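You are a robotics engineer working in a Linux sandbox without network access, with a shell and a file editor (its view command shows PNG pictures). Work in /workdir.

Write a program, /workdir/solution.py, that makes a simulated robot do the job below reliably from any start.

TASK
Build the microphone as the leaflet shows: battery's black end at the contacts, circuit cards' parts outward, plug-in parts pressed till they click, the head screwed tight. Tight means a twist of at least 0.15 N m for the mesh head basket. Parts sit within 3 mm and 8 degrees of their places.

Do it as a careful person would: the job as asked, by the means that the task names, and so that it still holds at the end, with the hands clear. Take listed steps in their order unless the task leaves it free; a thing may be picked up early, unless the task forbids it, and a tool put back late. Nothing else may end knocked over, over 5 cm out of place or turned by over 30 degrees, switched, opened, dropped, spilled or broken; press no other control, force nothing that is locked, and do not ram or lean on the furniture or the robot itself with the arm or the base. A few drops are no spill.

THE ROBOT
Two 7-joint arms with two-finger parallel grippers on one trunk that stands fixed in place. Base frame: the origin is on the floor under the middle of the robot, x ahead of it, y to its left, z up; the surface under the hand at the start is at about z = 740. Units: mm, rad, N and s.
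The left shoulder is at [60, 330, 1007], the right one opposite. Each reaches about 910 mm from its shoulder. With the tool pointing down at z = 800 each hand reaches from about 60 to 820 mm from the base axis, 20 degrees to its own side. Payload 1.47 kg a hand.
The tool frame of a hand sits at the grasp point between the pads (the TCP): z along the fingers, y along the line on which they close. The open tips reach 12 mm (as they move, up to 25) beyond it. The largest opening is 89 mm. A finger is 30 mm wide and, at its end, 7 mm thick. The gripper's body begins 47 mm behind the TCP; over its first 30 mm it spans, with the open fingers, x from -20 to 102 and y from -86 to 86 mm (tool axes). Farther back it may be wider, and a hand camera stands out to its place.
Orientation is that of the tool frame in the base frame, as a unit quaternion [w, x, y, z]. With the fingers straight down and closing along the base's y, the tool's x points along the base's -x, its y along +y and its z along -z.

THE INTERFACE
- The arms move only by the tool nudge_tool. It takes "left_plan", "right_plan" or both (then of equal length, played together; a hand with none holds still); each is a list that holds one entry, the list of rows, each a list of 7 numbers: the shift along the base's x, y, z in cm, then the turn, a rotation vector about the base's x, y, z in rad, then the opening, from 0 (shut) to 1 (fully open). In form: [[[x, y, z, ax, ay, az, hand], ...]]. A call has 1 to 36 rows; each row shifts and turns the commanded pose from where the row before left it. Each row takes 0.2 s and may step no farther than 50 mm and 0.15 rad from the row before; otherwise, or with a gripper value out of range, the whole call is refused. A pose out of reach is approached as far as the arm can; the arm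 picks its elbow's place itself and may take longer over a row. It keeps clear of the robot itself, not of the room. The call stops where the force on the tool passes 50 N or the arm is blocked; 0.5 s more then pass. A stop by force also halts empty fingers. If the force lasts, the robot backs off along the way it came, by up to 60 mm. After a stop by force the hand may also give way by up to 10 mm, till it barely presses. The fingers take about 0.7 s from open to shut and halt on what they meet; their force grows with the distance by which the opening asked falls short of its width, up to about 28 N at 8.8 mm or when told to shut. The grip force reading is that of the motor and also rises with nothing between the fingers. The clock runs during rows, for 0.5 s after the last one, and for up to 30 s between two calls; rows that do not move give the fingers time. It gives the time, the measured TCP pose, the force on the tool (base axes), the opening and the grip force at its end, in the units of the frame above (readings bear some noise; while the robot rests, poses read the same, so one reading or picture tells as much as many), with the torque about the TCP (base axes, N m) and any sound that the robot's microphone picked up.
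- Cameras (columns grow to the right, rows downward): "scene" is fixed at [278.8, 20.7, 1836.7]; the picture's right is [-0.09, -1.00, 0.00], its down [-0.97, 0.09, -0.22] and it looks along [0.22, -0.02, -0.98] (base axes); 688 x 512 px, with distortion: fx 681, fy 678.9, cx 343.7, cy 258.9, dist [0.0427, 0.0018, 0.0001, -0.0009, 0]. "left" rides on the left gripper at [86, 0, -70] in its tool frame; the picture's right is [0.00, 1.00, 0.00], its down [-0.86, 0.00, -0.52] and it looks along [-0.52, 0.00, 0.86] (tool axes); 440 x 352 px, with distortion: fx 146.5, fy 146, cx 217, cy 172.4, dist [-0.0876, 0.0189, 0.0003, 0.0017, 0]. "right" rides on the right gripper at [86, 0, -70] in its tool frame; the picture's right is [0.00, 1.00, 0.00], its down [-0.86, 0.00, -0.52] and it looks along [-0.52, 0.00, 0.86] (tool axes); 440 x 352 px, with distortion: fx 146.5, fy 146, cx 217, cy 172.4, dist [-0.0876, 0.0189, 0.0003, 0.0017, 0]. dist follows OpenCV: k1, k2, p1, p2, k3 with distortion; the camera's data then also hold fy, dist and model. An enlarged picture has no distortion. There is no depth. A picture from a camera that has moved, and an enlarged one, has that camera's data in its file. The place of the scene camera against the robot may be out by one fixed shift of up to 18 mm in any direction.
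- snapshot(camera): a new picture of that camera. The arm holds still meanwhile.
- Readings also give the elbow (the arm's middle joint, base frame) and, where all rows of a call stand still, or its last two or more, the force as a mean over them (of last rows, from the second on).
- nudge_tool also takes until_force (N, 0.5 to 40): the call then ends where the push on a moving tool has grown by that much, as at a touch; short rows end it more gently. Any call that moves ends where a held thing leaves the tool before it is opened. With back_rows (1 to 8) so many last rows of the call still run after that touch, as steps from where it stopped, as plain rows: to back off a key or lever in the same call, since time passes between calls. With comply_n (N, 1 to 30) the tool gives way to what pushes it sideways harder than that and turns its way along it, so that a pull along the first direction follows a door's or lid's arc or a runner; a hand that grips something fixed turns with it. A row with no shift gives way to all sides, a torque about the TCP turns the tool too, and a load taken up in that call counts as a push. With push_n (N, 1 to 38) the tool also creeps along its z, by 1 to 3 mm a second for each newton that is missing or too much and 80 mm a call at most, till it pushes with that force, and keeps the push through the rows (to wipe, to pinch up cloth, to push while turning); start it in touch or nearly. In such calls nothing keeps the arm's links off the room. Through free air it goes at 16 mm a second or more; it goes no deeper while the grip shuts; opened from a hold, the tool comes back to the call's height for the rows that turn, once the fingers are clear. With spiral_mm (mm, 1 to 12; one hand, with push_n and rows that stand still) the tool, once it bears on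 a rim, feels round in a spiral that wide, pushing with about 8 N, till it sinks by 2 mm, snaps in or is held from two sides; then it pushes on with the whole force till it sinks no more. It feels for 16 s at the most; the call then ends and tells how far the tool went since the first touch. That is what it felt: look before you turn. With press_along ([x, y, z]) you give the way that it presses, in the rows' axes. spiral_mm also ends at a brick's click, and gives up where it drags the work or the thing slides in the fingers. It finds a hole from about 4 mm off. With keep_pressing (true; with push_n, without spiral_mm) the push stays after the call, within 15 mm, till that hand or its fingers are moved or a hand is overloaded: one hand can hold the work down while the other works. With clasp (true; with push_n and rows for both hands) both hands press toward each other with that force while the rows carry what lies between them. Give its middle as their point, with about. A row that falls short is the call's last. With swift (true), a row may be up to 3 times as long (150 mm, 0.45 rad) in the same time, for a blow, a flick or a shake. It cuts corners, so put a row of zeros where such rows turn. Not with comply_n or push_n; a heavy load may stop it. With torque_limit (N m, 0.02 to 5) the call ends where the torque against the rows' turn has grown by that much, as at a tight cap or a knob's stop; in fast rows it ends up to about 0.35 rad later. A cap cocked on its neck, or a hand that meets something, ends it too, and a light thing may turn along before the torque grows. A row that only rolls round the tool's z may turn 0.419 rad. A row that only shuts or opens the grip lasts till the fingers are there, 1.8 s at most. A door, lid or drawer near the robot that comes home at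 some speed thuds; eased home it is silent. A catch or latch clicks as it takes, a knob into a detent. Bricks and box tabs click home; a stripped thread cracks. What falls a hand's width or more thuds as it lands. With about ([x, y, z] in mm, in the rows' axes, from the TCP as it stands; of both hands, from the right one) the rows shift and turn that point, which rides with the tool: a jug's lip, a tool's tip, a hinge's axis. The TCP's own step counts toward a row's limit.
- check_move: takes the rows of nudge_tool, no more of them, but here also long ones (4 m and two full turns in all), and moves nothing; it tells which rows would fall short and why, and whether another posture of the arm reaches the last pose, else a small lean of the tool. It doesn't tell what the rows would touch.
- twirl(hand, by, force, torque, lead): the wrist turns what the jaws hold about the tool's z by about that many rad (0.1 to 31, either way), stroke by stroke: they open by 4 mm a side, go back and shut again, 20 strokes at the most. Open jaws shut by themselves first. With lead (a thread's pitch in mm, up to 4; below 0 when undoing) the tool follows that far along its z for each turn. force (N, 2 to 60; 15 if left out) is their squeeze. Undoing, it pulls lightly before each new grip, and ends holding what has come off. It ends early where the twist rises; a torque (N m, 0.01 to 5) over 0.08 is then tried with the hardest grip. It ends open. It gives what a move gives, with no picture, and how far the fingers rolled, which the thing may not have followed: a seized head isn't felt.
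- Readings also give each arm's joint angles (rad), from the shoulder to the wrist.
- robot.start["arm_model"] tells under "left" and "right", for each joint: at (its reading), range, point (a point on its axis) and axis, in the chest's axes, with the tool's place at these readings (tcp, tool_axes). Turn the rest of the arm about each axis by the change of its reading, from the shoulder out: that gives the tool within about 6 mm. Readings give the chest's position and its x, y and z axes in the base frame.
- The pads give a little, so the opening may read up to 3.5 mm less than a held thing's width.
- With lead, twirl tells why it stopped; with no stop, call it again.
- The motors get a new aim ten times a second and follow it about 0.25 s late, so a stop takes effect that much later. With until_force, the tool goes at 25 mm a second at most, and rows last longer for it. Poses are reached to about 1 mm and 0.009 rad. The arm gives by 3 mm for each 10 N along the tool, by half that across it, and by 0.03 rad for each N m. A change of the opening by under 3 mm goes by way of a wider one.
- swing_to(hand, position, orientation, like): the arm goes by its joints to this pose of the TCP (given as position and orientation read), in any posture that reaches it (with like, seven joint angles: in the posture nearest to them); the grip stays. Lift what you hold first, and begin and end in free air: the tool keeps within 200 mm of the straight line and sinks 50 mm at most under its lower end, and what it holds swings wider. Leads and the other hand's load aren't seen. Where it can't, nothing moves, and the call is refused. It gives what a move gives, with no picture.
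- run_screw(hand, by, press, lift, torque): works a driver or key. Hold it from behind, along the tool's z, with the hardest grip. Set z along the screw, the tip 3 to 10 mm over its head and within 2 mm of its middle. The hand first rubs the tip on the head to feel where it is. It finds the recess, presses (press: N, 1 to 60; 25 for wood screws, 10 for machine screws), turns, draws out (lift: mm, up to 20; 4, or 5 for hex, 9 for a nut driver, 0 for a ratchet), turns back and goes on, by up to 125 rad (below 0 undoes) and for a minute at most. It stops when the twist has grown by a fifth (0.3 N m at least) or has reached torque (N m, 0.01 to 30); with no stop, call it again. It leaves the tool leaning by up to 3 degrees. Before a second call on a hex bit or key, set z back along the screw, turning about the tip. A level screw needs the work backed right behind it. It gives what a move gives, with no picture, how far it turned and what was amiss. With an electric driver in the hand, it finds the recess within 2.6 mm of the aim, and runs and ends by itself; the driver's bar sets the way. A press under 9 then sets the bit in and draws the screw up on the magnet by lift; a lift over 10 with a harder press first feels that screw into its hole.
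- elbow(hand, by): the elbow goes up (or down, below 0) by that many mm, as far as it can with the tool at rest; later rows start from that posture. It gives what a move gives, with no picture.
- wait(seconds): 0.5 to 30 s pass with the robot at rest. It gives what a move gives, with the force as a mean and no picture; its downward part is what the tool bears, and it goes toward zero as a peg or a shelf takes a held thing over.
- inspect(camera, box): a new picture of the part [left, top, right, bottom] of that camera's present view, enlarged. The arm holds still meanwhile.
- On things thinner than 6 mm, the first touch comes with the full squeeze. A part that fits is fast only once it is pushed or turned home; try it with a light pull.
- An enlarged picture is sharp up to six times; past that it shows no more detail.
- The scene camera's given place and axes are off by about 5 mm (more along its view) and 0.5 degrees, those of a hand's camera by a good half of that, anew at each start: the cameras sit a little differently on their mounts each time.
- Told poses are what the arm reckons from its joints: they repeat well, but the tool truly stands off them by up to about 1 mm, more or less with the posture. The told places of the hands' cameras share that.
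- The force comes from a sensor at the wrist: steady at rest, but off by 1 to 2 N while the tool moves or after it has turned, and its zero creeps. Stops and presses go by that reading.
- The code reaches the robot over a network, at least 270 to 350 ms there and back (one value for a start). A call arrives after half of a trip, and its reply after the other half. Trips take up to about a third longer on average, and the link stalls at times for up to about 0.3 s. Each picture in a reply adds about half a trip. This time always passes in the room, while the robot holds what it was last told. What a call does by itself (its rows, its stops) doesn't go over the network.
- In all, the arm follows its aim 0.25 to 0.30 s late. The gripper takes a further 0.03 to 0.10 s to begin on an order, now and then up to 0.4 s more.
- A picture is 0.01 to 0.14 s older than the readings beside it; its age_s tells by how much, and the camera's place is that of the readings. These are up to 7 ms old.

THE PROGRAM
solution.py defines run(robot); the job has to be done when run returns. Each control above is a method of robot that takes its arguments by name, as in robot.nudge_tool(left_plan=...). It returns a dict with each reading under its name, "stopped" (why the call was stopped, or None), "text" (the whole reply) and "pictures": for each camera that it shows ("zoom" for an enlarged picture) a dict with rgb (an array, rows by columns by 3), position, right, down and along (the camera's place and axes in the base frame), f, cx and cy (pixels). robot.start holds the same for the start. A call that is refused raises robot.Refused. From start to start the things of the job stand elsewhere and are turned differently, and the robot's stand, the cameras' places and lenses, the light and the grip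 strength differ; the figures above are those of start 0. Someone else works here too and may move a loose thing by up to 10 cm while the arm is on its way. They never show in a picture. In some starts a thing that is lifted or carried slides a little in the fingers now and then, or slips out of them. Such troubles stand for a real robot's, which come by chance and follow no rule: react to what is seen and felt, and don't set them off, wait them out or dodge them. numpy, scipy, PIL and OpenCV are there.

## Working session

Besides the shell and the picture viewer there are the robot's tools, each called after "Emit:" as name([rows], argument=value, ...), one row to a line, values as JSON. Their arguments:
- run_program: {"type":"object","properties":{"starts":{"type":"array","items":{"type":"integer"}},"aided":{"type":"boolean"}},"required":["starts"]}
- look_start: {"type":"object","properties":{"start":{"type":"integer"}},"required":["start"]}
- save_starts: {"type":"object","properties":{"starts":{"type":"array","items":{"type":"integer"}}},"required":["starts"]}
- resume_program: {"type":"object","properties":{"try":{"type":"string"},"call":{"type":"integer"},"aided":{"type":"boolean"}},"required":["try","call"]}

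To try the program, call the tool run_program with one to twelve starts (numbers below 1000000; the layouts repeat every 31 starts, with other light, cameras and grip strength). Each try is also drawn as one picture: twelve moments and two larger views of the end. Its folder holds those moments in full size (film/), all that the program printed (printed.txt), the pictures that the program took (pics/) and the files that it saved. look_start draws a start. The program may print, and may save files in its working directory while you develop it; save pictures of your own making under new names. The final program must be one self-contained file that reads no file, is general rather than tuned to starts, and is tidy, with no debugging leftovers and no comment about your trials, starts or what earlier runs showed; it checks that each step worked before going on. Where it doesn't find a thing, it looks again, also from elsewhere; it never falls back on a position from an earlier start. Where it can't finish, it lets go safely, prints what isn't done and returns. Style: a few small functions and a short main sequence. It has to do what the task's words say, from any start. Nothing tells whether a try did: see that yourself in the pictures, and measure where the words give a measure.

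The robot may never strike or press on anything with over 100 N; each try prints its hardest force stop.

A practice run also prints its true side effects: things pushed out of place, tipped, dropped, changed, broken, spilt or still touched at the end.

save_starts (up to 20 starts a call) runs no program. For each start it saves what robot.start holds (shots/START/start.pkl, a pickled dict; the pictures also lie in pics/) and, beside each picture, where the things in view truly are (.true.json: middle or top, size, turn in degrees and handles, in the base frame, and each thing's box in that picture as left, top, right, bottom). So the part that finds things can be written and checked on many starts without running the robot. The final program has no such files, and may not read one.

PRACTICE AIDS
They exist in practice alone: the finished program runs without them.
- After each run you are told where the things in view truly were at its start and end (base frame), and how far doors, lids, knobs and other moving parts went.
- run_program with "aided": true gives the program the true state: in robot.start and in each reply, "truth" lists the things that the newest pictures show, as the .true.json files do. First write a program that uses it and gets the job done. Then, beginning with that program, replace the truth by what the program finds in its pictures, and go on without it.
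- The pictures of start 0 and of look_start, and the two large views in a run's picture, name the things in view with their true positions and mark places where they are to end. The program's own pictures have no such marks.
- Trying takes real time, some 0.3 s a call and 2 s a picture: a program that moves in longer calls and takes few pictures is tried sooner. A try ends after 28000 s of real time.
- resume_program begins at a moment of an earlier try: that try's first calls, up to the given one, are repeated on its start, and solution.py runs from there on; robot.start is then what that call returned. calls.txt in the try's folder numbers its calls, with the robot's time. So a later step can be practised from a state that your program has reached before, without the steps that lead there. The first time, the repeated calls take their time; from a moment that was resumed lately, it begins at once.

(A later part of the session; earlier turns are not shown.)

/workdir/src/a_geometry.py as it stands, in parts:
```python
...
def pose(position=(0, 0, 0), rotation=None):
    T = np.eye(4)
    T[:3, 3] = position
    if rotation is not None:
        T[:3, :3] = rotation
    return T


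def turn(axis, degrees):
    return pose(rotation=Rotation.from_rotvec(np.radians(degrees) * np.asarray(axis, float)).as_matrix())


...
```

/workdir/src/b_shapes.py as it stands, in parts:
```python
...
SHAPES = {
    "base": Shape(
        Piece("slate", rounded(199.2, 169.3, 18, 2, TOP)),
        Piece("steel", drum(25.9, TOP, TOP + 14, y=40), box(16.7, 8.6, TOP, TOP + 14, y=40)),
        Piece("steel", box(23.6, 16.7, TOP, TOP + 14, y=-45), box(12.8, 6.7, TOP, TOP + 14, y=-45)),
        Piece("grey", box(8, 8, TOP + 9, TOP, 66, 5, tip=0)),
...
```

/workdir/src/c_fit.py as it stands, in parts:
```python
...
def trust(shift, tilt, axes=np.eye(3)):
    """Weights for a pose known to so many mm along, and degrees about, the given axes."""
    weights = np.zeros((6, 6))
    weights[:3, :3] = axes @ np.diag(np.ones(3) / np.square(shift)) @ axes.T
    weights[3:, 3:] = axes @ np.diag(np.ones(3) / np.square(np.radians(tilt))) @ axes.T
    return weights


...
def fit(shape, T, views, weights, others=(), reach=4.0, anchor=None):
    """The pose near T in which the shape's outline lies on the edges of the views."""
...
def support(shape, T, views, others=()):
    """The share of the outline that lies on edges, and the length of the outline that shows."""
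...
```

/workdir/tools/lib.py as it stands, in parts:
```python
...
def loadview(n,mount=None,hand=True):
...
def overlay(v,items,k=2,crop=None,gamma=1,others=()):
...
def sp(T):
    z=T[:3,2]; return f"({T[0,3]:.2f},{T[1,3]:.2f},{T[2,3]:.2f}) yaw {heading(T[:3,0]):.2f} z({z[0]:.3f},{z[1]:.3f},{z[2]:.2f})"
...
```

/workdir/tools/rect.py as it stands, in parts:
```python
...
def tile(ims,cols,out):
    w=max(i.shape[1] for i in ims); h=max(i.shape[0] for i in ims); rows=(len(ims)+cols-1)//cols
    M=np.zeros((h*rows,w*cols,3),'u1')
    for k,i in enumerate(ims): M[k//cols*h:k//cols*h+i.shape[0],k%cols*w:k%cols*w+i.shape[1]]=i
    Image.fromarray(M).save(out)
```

```bash
cd /workdir; cut -c1-200 runs/009_start35/log.txt | grep -v "until_force': 4" | head -60; ls runs/009_start4/*.jpg | xargs -n1 basename | head -90 | tr '\n' ' '
cat > /tmp/a.py <<'EOF'
exec(open('/workdir/tools/lib.py').read())
T=pose((550,-60,749))@turn(Z,-90); s=SHAPES['base']; ims=[]
for f in sorted(glob.glob('runs/009_start4/*_base.pkl'))[:6]:
    v=loadview(f[:-4]); F=fit(s,T,[v],trust(3,(.3,.3,2)),reach=2); print(f,sp(F),support(s,F,[v]))
    ims.append(overlay(v,[(s,F)],1.5,gamma=.6))
tile(ims,3,'view/a.png')
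EOF
python3 /tmp/a.py
```

```text
[8 20s 22r] calib left 3 (549.8,-59.7,748.5) yaw -90.1 z(-0.001,-0.001,1.00) [ 2.07 -1.21 -1.14] [-0.05  0.48  0.36]
[15 40s 43r] calib right 3 (549.6,-59.3,749.1) yaw -89.8 z(0.001,-0.002,1.00) [-0.59  1.77 -7.2 ] [-0.24  0.03 -0.19]
[16 46s 49r] ===== battery left 1.1881951369009234 26.4 [ 0.   -8.92 13.66] 14.999999999999996
[21 59s 62r] seen battery truth (576.0,158.0,749.8) yaw -166.0 z(0.000,0.000,1.00) far (575.8,158.1,749.9) yaw -165.7 z(-0.003,0.019,1.00) both (575.3,159.8,747.8) yaw -165.7 z(-0.001,0.013,1.00) (0.6
[23 61s 65r]    three (575.2,159.7,748.0) yaw -165.6 z(0.002,0.012,1.00)
[24 64s 66r] gripped True [-0.09 -0.34 -0.29] 26.5 [-0.3 -0.1  0.2]
[26 65s 70r] held [ 0.25  0.05 -0.2 ] [0.41 0.04 0.36] (0.6410242129793904, 263.6654078548763) 26.5
[28 70s 76r] carry [ 0.16 -0.04 -0.41] [-0.14 -0.32  0.21] (0.6925820545809976, 263.58375001515077)
[30 70s 79r] base (549.8,-60.1,748.7) yaw -89.9 z(-0.002,-0.003,1.00) (0.8337534524878062, 2083.9227342525955)
[32 74s 82r] err [ 0.39  0.21 -0.03]
[34 77s 87r] touch False z 0.1 [0.  1.1 0.1] [-0.01  0.11  0.01]
[35 78s 90r]   push z -0.1 [-2.9  2.7  5.6] 26.5
[36 80s 94r]   push z -0.1 [-5.3  4.4 11. ] 26.5
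[38 82s 99r] relaxed z -0.1 [-5.   4.3 11.2]
[41 85s 106r] after (-65.4,-24.2,23.8) yaw 0.0 z(-0.003,-0.017,1.00) (0.6943565338711113, 287.0352412300389) TRUTH [([526.0, 6.0, 782.0], -90.0, 0, [773.0, 790.0])] [([550.0, -60.0, 768.0], -90.0, 0, 
[41 85s 123r] ===== rubber ring left 0.8656874513018538 43.7 [0. 0. 4.] 0.0
[45 107s 139r] seen rubber ring truth (681.0,29.0,749.5) yaw -124.0 z(0.000,0.000,1.00) far (680.4,28.7,749.2) yaw -124.1 z(0.009,-0.011,1.00) both (680.9,28.3,750.1) yaw -124.2 z(-0.001,-0.010,1.00) 
[47 109s 141r]    three (680.6,28.7,749.3) yaw -124.3 z(0.006,-0.009,1.00)
[48 112s 144r] gripped True [-0.43  0.11  0.14] 43.5 [0.  0.  0.1]
[50 114s 147r] held [-0.16  0.19  0.31] [ 0.23 -0.22  0.1 ] (0.5650770448447376, 248.5933011470708) 43.5
[52 126s 163r]     nudge_tool {} {'left hand out of reach, approached as far as the arm can': 'row 11 (row 11: joint 7 at its end (1 is at the shoulder); short by 15.0 mm and 0.105 rad)'}
[54 135s 178r] carry [-0.19  0.02  0.18] [-0.02 -0.34  0.1 ] (0.6114162597298263, 233.06710990052153)
[56 135s 181r] base (550.8,-59.5,748.3) yaw -90.0 z(-0.000,-0.003,1.00) (0.8481963363932377, 1630.2077803521001)
[58 140s 186r] err [0.24 0.27 0.7 ]
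[60 142s 189r] touch False z 12.2 [-1.8 -4.2  4. ] [-0.26  0.57  0.  ]
[61 144s 191r]   push z 9.3 [-2.1 -4.1  4.2] 42.5
[62 145s 193r]   push z 7.5 [-3.  -3.9  4.9] 42.5
[63 147s 197r]   push z 6.5 [-3.8 -2.7  8.4] 42.5
[64 148s 200r]   push z 5.8 [-4.7 -1.6 11.7] 42.5
[66 150s 204r] relaxed z 4.8 [-4.8 -1.2 11.1]
[69 154s 209r] after (0.4,38.8,27.3) yaw -150.6 z(-0.000,-0.146,0.99) (0.47445246398521196, 280.37932303160403) TRUTH [([590.0, -60.0, 783.0], 110.0, 10, [772.0, 795.0])] [([550.0, -60.0, 768.0], -90.
[69 154s 210r] ===== mute cap right 0.42947949070132563 17.8 [ 0.   -0.02  7.32] 14.999999999999996
[75 175s 228r] seen mute cap truth (532.0,-448.0,748.6) yaw 123.0 z(0.000,0.000,1.00) far (532.7,-446.9,749.8) yaw 123.4 z(0.008,0.011,1.00) both (535.2,-445.6,746.8) yaw 123.0 z(0.006,0.015,1.00) (0.
[77 177s 230r]    three (533.9,-446.3,748.2) yaw 123.3 z(0.009,0.012,1.00)
[78 180s 231r] gripped True [-0.13  0.2   0.16] 18.0 [-0.2  0.  -0.1]
[80 181s 234r] held [-0.1   0.02 -0.56] [-0.18 -0.17  0.3 ] (0.8240897775567464, 54.17247121427877) 18.0
[83 203s 264r]     nudge_tool {} {'right hand out of reach, approached as far as the arm can': 'row 8 (row 8: joint 7 at its end (1 is at the shoulder); short by 14.0 mm and 0.07 rad)'}
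001_far.jpg 002_near.jpg 003_at.jpg 004_held.jpg 005_carry.jpg 006_base.jpg 007_site.jpg 008_above.jpg 009_pressed.jpg 010_after.jpg 011_far.jpg 012_near.jpg 013_at.jpg 014_held.jpg 015_carry.jpg 016_base.jpg 017_site.jpg 018_above.jpg 019_pressed.jpg 020_after.jpg 021_far.jpg 022_near.jpg 023_at.jpg 024_held.jpg 025_carry.jpg 026_base.jpg 027_site.jpg 028_above.jpg 029_pressed.jpg 030_after.jpg 031_far.jpg 032_near.jpg 033_at.jpg 034_held.jpg 035_carry.jpg 036_base.jpg 037_site.jpg 038_above.jpg 039_pressed.jpg 040_after.jpg 041_far.jpg 042_near.jpg 043_at.jpg 044_held.jpg 045_carry.jpg 046_base.jpg 047_site.jpg 048_above.jpg 049_pressed.jpg 050_after.jpg 051_far.jpg 052_near.jpg 053_at.jpg 054_held.jpg 055_carry.jpg 056_base.jpg 057_site.jpg 058_above.jpg 059_pressed.jpg 060_after.jpg 061_far.jpg 062_near.jpg 063_at.jpg 064_held.jpg 065_carry.jpg 066_base.jpg 067_site.jpg 068_above.jpg 069_pressed.jpg 070_after.jpg 071_far.jpg 072_near.jpg 073_at.jpg 074_held.jpg 075_carry.jpg 076_base.jpg 077_site.jpg 078_above.jpg 079_pressed.jpg 080_after.jpg 081_far.jpg 082_near.jpg 083_at.jpg 084_held.jpg 085_carry.jpg 086_base.jpg 087_site.jpg 088_above.jpg 089_pressed.jpg 090_after.jpg runs/009_start4/006_base.pkl (549.85,-59.20,747.92) yaw -89.79 z(0.004,-0.004,1.00) (np.float64(0.772320464500899), np.float64(1876.315888568701))
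runs/009_start4/016_base.pkl (551.06,-60.17,747.94) yaw -89.78 z(-0.001,0.000,1.00) (np.float64(0.7241548293594385), np.float64(1466.5906140520121))
runs/009_start4/026_base.pkl (549.94,-59.48,747.12) yaw -89.91 z(-0.001,0.004,1.00) (np.float64(0.6197629658664701), np.float64(1279.5466516722377))
runs/009_start4/036_base.pkl (549.89,-59.73,746.37) yaw -89.75 z(-0.001,0.004,1.00) (np.float64(0.7490975307471043), np.float64(1588.2654663561352))
runs/009_start4/046_base.pkl (549.81,-60.28,746.60) yaw -89.84 z(0.002,0.005,1.00) (np.float64(0.5481606106932081), np.float64(1580.4933249856156))
runs/009_start4/056_base.pkl (550.38,-58.90,748.50) yaw -89.71 z(-0.002,0.001,1.00) (np.float64(0.5272473848308044), np.float64(1514.1823836113772))xargs: basename: terminated by signal 13
```

View /workdir/view/a.png

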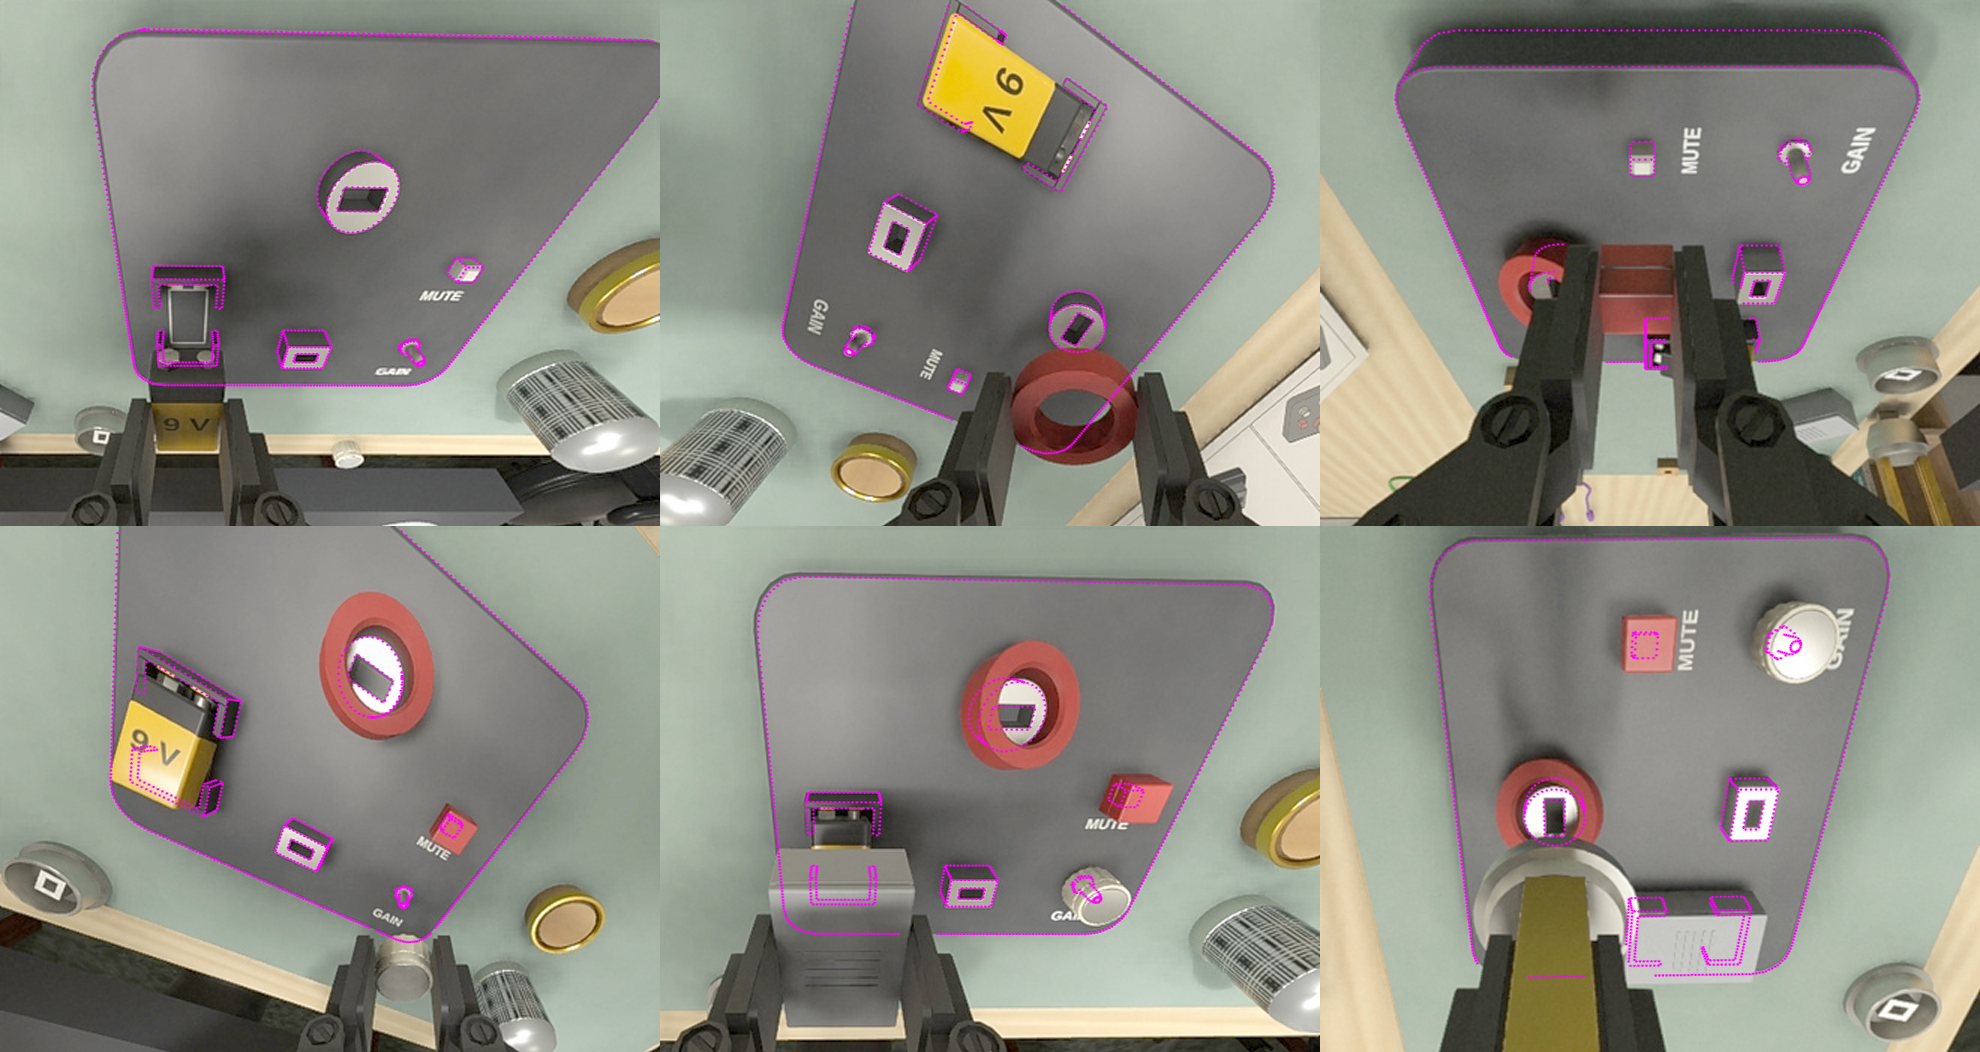

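```bash
cd /workdir && ls -la . src dev tools runs && wc -l src/*.py dev/*.py tools/*.py && cat build.sh && cat src/a_geometry.py
```

```text
.:
total 108
drwxr-xr-x 11 agent agent  4096 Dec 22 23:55 .
drwxr-xr-x 22 root  root   4096 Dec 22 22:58 ..
drwxr-xr-x  2 agent agent  4096 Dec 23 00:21 __pycache__
-rwxr-xr-x  1 agent agent   239 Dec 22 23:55 build.sh
drwxr-xr-x  2 agent agent  4096 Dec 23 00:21 dev
drwxr-xr-x  2 agent agent  4096 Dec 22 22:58 pics
drwxr-xr-x 12 agent agent  4096 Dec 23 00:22 runs
drwxr-xr-x 22 agent agent  4096 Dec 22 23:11 shots
-rw-r--r--  1 agent agent 58181 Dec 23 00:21 solution.py
drwxr-xr-x  2 agent agent  4096 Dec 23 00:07 src
drwxr-xr-x  3 agent agent  4096 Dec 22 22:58 start0
drwxr-xr-x  2 agent agent  4096 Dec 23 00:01 tools
drwxr-xr-x  2 agent agent  4096 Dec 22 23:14 view

dev:
total 44
drwxr-xr-x  2 agent agent 4096 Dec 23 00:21 .
drwxr-xr-x 11 agent agent 4096 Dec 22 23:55 ..
-rw-r--r--  1 agent agent 1831 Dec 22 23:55 collect.py
-rw-r--r--  1 agent agent 5485 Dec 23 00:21 exp1.py
-rw-r--r--  1 agent agent 1586 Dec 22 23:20 grip.py
-rw-r--r--  1 agent agent 4232 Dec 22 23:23 lib0.py
-rw-r--r--  1 agent agent 2742 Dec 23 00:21 rec.py
-rw-r--r--  1 agent agent 3116 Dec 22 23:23 studio.py
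-rw-r--r--  1 agent agent 1389 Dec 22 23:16 tour.py

runs:
total 64
drwxr-xr-x 12 agent agent  4096 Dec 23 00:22 .
drwxr-xr-x 11 agent agent  4096 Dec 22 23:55 ..
drwxr-xr-x  3 agent agent  4096 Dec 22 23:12 002_start1
drwxr-xr-x  4 agent agent  4096 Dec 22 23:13 003_start1
drwxr-xr-x  4 agent agent  4096 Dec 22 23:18 004_start0
drwxr-xr-x  4 agent agent  4096 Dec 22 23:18 004_start4
drwxr-xr-x  4 agent agent  4096 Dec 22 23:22 005_start4
drwxr-xr-x  4 agent agent 12288 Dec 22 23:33 006_start4
drwxr-xr-x  4 agent agent  4096 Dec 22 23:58 007_start4
drwxr-xr-x  4 agent agent  4096 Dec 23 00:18 008_start4
drwxr-xr-x  4 agent agent  4096 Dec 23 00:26 009_start35
drwxr-xr-x  4 agent agent 12288 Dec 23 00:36 009_start4

src:
total 68
drwxr-xr-x  2 agent agent  4096 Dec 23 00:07 .
drwxr-xr-x 11 agent agent  4096 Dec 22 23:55 ..
-rw-r--r--  1 agent agent  8856 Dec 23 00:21 a_geometry.py
-rw-r--r--  1 agent agent  7255 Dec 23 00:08 b_shapes.py
-rw-r--r--  1 agent agent  8726 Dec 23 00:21 c_fit.py
-rw-r--r--  1 agent agent  6339 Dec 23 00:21 e_arm.py
-rw-r--r--  1 agent agent 11136 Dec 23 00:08 f_hand.py
-rw-r--r--  1 agent agent  7642 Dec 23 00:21 g_plan.py

tools:
total 32
drwxr-xr-x  2 agent agent 4096 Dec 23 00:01 .
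drwxr-xr-x 11 agent agent 4096 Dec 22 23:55 ..
-rw-r--r--  1 agent agent  898 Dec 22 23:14 lay.py
-rw-r--r--  1 agent agent 4425 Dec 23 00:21 lib.py
-rw-r--r--  1 agent agent  684 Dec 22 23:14 mont.py
-rw-r--r--  1 agent agent 1361 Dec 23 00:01 parts.py
-rw-r--r--  1 agent agent 1860 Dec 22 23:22 rect.py
  225 src/a_geometry.py
  124 src/b_shapes.py
  160 src/c_fit.py
  125 src/e_arm.py
  225 src/f_hand.py
  136 src/g_plan.py
   29 dev/collect.py
   70 dev/exp1.py
   30 dev/grip.py
   80 dev/lib0.py
   40 dev/rec.py
   48 dev/studio.py
   26 dev/tour.py
   19 tools/lay.py
   74 tools/lib.py
   15 tools/mont.py
   22 tools/parts.py
   31 tools/rect.py
 1479 total
#!/bin/bash
# build.sh FILE... : sources, the recorder and the given development files make solution.py
cd /workdir; cat src/*.py > solution.py
if [ $# -gt 0 ]; then cat dev/rec.py "$@" >> solution.py; fi
python3 -m py_compile solution.py
"""Builds the studio microphone kit in the leaflet's order.

The parts are found by fitting their shapes to the pictures, picked with the grip that has most
room, and set in by feel. Lengths are in mm; a pose is a 4 x 4 matrix in the robot's base frame.
"""
import functools
import itertools
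from collections import namedtuple

import cv2
import numpy as np
from scipy.linalg import block_diag
from scipy.spatial import ConvexHull, cKDTree
from scipy.spatial.transform import Rotation

X, Y, Z = np.eye(3)


# ---------------------------------------------------------------- poses

def pose(position=(0, 0, 0), rotation=None):
    T = np.eye(4)
    T[:3, 3] = position
    if rotation is not None:
        T[:3, :3] = rotation
    return T


def turn(axis, degrees):
    return pose(rotation=Rotation.from_rotvec(np.radians(degrees) * np.asarray(axis, float)).as_matrix())


def inverse(T):
    return pose(-T[:3, :3].T @ T[:3, 3], T[:3, :3].T)


def place(T, points):
    return np.asarray(points) @ T[:3, :3].T + T[:3, 3]


def shifted(T, shift):
    return pose(T[:3, 3] + shift, T[:3, :3])


def nudged(T, step, pivot=(0, 0, 0)):
    """T moved by step (a shift and a rotation vector, in the outer frame) about its own point pivot."""
    R = Rotation.from_rotvec(step[3:]).as_matrix()
    centre = place(T, pivot)
    return pose(centre + step[:3] - R @ centre, R) @ T


def difference(A, B, pivot=(0, 0, 0)):
    """The step that nudges A to B."""
    return np.r_[place(B, pivot) - place(A, pivot), Rotation.from_matrix(B[:3, :3] @ A[:3, :3].T).as_rotvec()]


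def norm(v):
    return np.linalg.norm(v, axis=-1)


def unit(v):
    return v / np.maximum(norm(v), 1e-9)[..., None]


def angle(a, b):
    return np.degrees(np.arccos(np.clip(unit(np.asarray(a, float)) @ unit(np.asarray(b, float)), -1, 1)))


def heading(v):
    return np.degrees(np.arctan2(v[1], v[0]))


def upright(T):
    """T stood upright where it is."""
    return pose(T[:3, 3]) @ turn(Z, heading(T[:3, 0]))


# ---------------------------------------------------------------- shapes

def box(width, depth, z0, z1, x=0.0, y=0.0, tip=0.0):
    """Corners of a box; tip chamfers its lower end."""
    levels = [(z0, tip), (z0 + tip, 0), (z1, 0)] if tip else [(z0, 0), (z1, 0)]
    return np.array([(x + a * (width / 2 - cut), y + b * (depth / 2 - cut), z)
                     for z, cut in levels for a in (-1, 1) for b in (-1, 1)])


def lathe(*profile, x=0.0, y=0.0, sides=40):
    """Corners of a round body with these (diameter, height) rings."""
    a = np.arange(sides) * 2 * np.pi / sides
    return np.vstack([np.c_[x + d / 2 * np.cos(a), y + d / 2 * np.sin(a), np.full(sides, z)] for d, z in profile])


def drum(diameter, z0, z1, x=0.0, y=0.0):
    return lathe((diameter, z0), (diameter, z1), x=x, y=y, sides=40 if diameter > 12 else 16)


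def wheel(diameter, y0, y1, z, x=0.0):
    """Corners of a drum whose axis runs along y."""
    return drum(diameter, y0, y1, x, z)[:, [0, 2, 1]]


class Hull:
    """A convex body, given by its corners."""

    def __init__(self, corners):
        self.hull = ConvexHull(corners)
        self.planes = np.unique(self.hull.equations.round(5), axis=0)

    def depth(self, points):
        """How far the points lie inside; below zero outside."""
        return -(points @ self.planes[:, :3].T + self.planes[:, 3]).max(axis=1)

    def cut(self, starts, ways):
        """Where rays enter and leave; a ray that misses leaves before it enters."""
        slope = ways @ self.planes[:, :3].T
        slope[np.abs(slope) < 1e-9] = 1e-9
        t = -(starts @ self.planes[:, :3].T + self.planes[:, 3]) / slope
        return np.where(slope < 0, t, -np.inf).max(axis=1), np.where(slope > 0, t, np.inf).min(axis=1)

    def edges(self, step):
        """Rows of point, direction, the normals to both sides and the length stood for."""
        hull, rows = self.hull, []
        for i, (facet, neighbours) in enumerate(zip(hull.simplices, hull.neighbors)):
            for k, j in enumerate(neighbours):
                first, second = hull.equations[i, :3], hull.equations[j, :3]
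                if j > i and first @ second < 0.9999:
                    a, b = hull.points[np.delete(facet, k)]
                    n = max(1, round(norm(b - a) / step))
                    rows += [np.r_[a + (b - a) * (m + 0.5) / n, unit(b - a), first, second, norm(b - a) / n]
                             for m in range(n)]
        return np.array(rows)

    def skin(self, step):
        """Rows of point and normal, spread evenly over the surface."""
        a, b, c = self.hull.points[self.hull.simplices].transpose(1, 0, 2)
        areas = np.cumsum(norm(np.cross(b - a, c - a)) / 2)
        facet = np.searchsorted(areas, np.arange(step ** 2 / 2, areas[-1], step ** 2))
        count = np.arange(len(facet))[:, None]
        s, t = np.sqrt(count * 0.7548777 % 1), count * 0.5698403 % 1
        return np.c_[a[facet] + s * (b - a)[facet] + s * t * (c - b)[facet], self.hull.equations[facet, :3]]


class Piece:
    """A convex body of one paint, less some convex holes."""

    def __init__(self, paint, corners, *holes):
        self.paint, self.corners = paint, corners
        self.body, self.holes = Hull(corners), [Hull(hole) for hole in holes]
        self.centre = (corners.min(axis=0) + corners.max(axis=0)) / 2
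        self.radius = norm(corners - self.centre).max()

    def holds(self, points):
        inside = self.body.depth(points) > 0
        for hole in self.holes:
            inside &= hole.depth(points) < -0.01
        return inside

    def blocks(self, starts, ways):
        """Which rays meet this piece."""
        hit = np.zeros(len(starts), bool)
        near = np.flatnonzero(norm(np.cross(self.centre - starts, ways)) < self.radius)
        enter, leave = self.body.cut(starts[near], ways[near])
        enter = np.maximum(enter, 0.3)
        hit[near] = leave > enter + 0.1
        for hole in self.holes:
            hole_enter, hole_leave = hole.cut(starts[near], ways[near])
            hit[near] &= (hole_enter > enter + 0.1) | (hole_leave < leave - 0.1)
        return hit

    def edges(self, step):
        rows = [self.body.edges(step)]
        for hole in self.holes:
            rows[0] = rows[0][hole.depth(rows[0][:, :3]) < -0.01]
            mouth = hole.edges(step)
            depth = -(mouth[:, :3] @ self.body.planes[:, :3].T + self.body.planes[:, 3])
            on = (np.sum(np.abs(depth) < 0.01, axis=1) == 1) & (depth.min(axis=1) > -0.01)
            mouth[:, 6:9] = self.body.planes[depth.argmin(axis=1), :3]
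            mouth[:, 9:12] = 0
            rows.append(mouth[on])
        return np.vstack(rows)

    def skin(self, step):
        rows = np.vstack([self.body.skin(step)] + [hole.skin(step) * [1, 1, 1, -1, -1, -1] for hole in self.holes])
        return rows[self.holds(rows[:, :3] - 0.05 * rows[:, 3:])]


class Shape:
    """A rigid thing made of pieces, with points on its edges and on its surface."""

    def __init__(self, *pieces):
        self.pieces = pieces
        self.corners = np.vstack([piece.corners for piece in pieces])
        low, high = self.corners.min(axis=0), self.corners.max(axis=0)
        self.centre, self.size = (low + high) / 2, high - low
        self.radius = norm(self.corners - self.centre).max()
        self.step = float(np.clip(self.radius / 11, 1.3, 4.0))
        self.edges = np.vstack([piece.edges(min(self.step, 2.0)) for piece in pieces])
        skins = [piece.skin(self.step) for piece in pieces]
        skin = np.vstack(skins)
        bare = ~np.any([piece.holds(skin[:, :3] + 0.05 * skin[:, 3:]) for piece in pieces], axis=0)
        self.skin = skin[bare]
        self.points = np.vstack([self.skin[:, :3], self.edges[:, :3]])
        self.paints = np.repeat([piece.paint for piece in pieces], [len(rows) for rows in skins])[bare]

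    def hides(self, points, eye):
        ways = unit(eye - points)
        return np.any([piece.blocks(points, ways) for piece in self.pieces], axis=0)

    def outline(self, eye):
        """The rows of the edge points that show from eye: creases and the silhouette."""
        rows = self.edges
        way = eye - rows[:, :3]
        first, second = np.sum(rows[:, 6:9] * way, axis=1) > 0, np.sum(rows[:, 9:12] * way, axis=1) > 0
        crease = np.sum(rows[:, 6:9] * rows[:, 9:12], axis=1) < 0.6
        rows = rows[(first != second) | (crease & first)]
        return rows[~self.hides(rows[:, :3], eye)]

    def face(self, eye):
        """The surface points that show from eye, their paints and the areas that they show."""
        slant = np.sum(self.skin[:, 3:] * unit(eye - self.skin[:, :3]), axis=1)
        seen = np.flatnonzero(slant > 0.05)
        seen = seen[~self.hides(self.skin[seen, :3], eye)]
        return self.skin[seen, :3], self.paints[seen], slant[seen] * self.step ** 2
```

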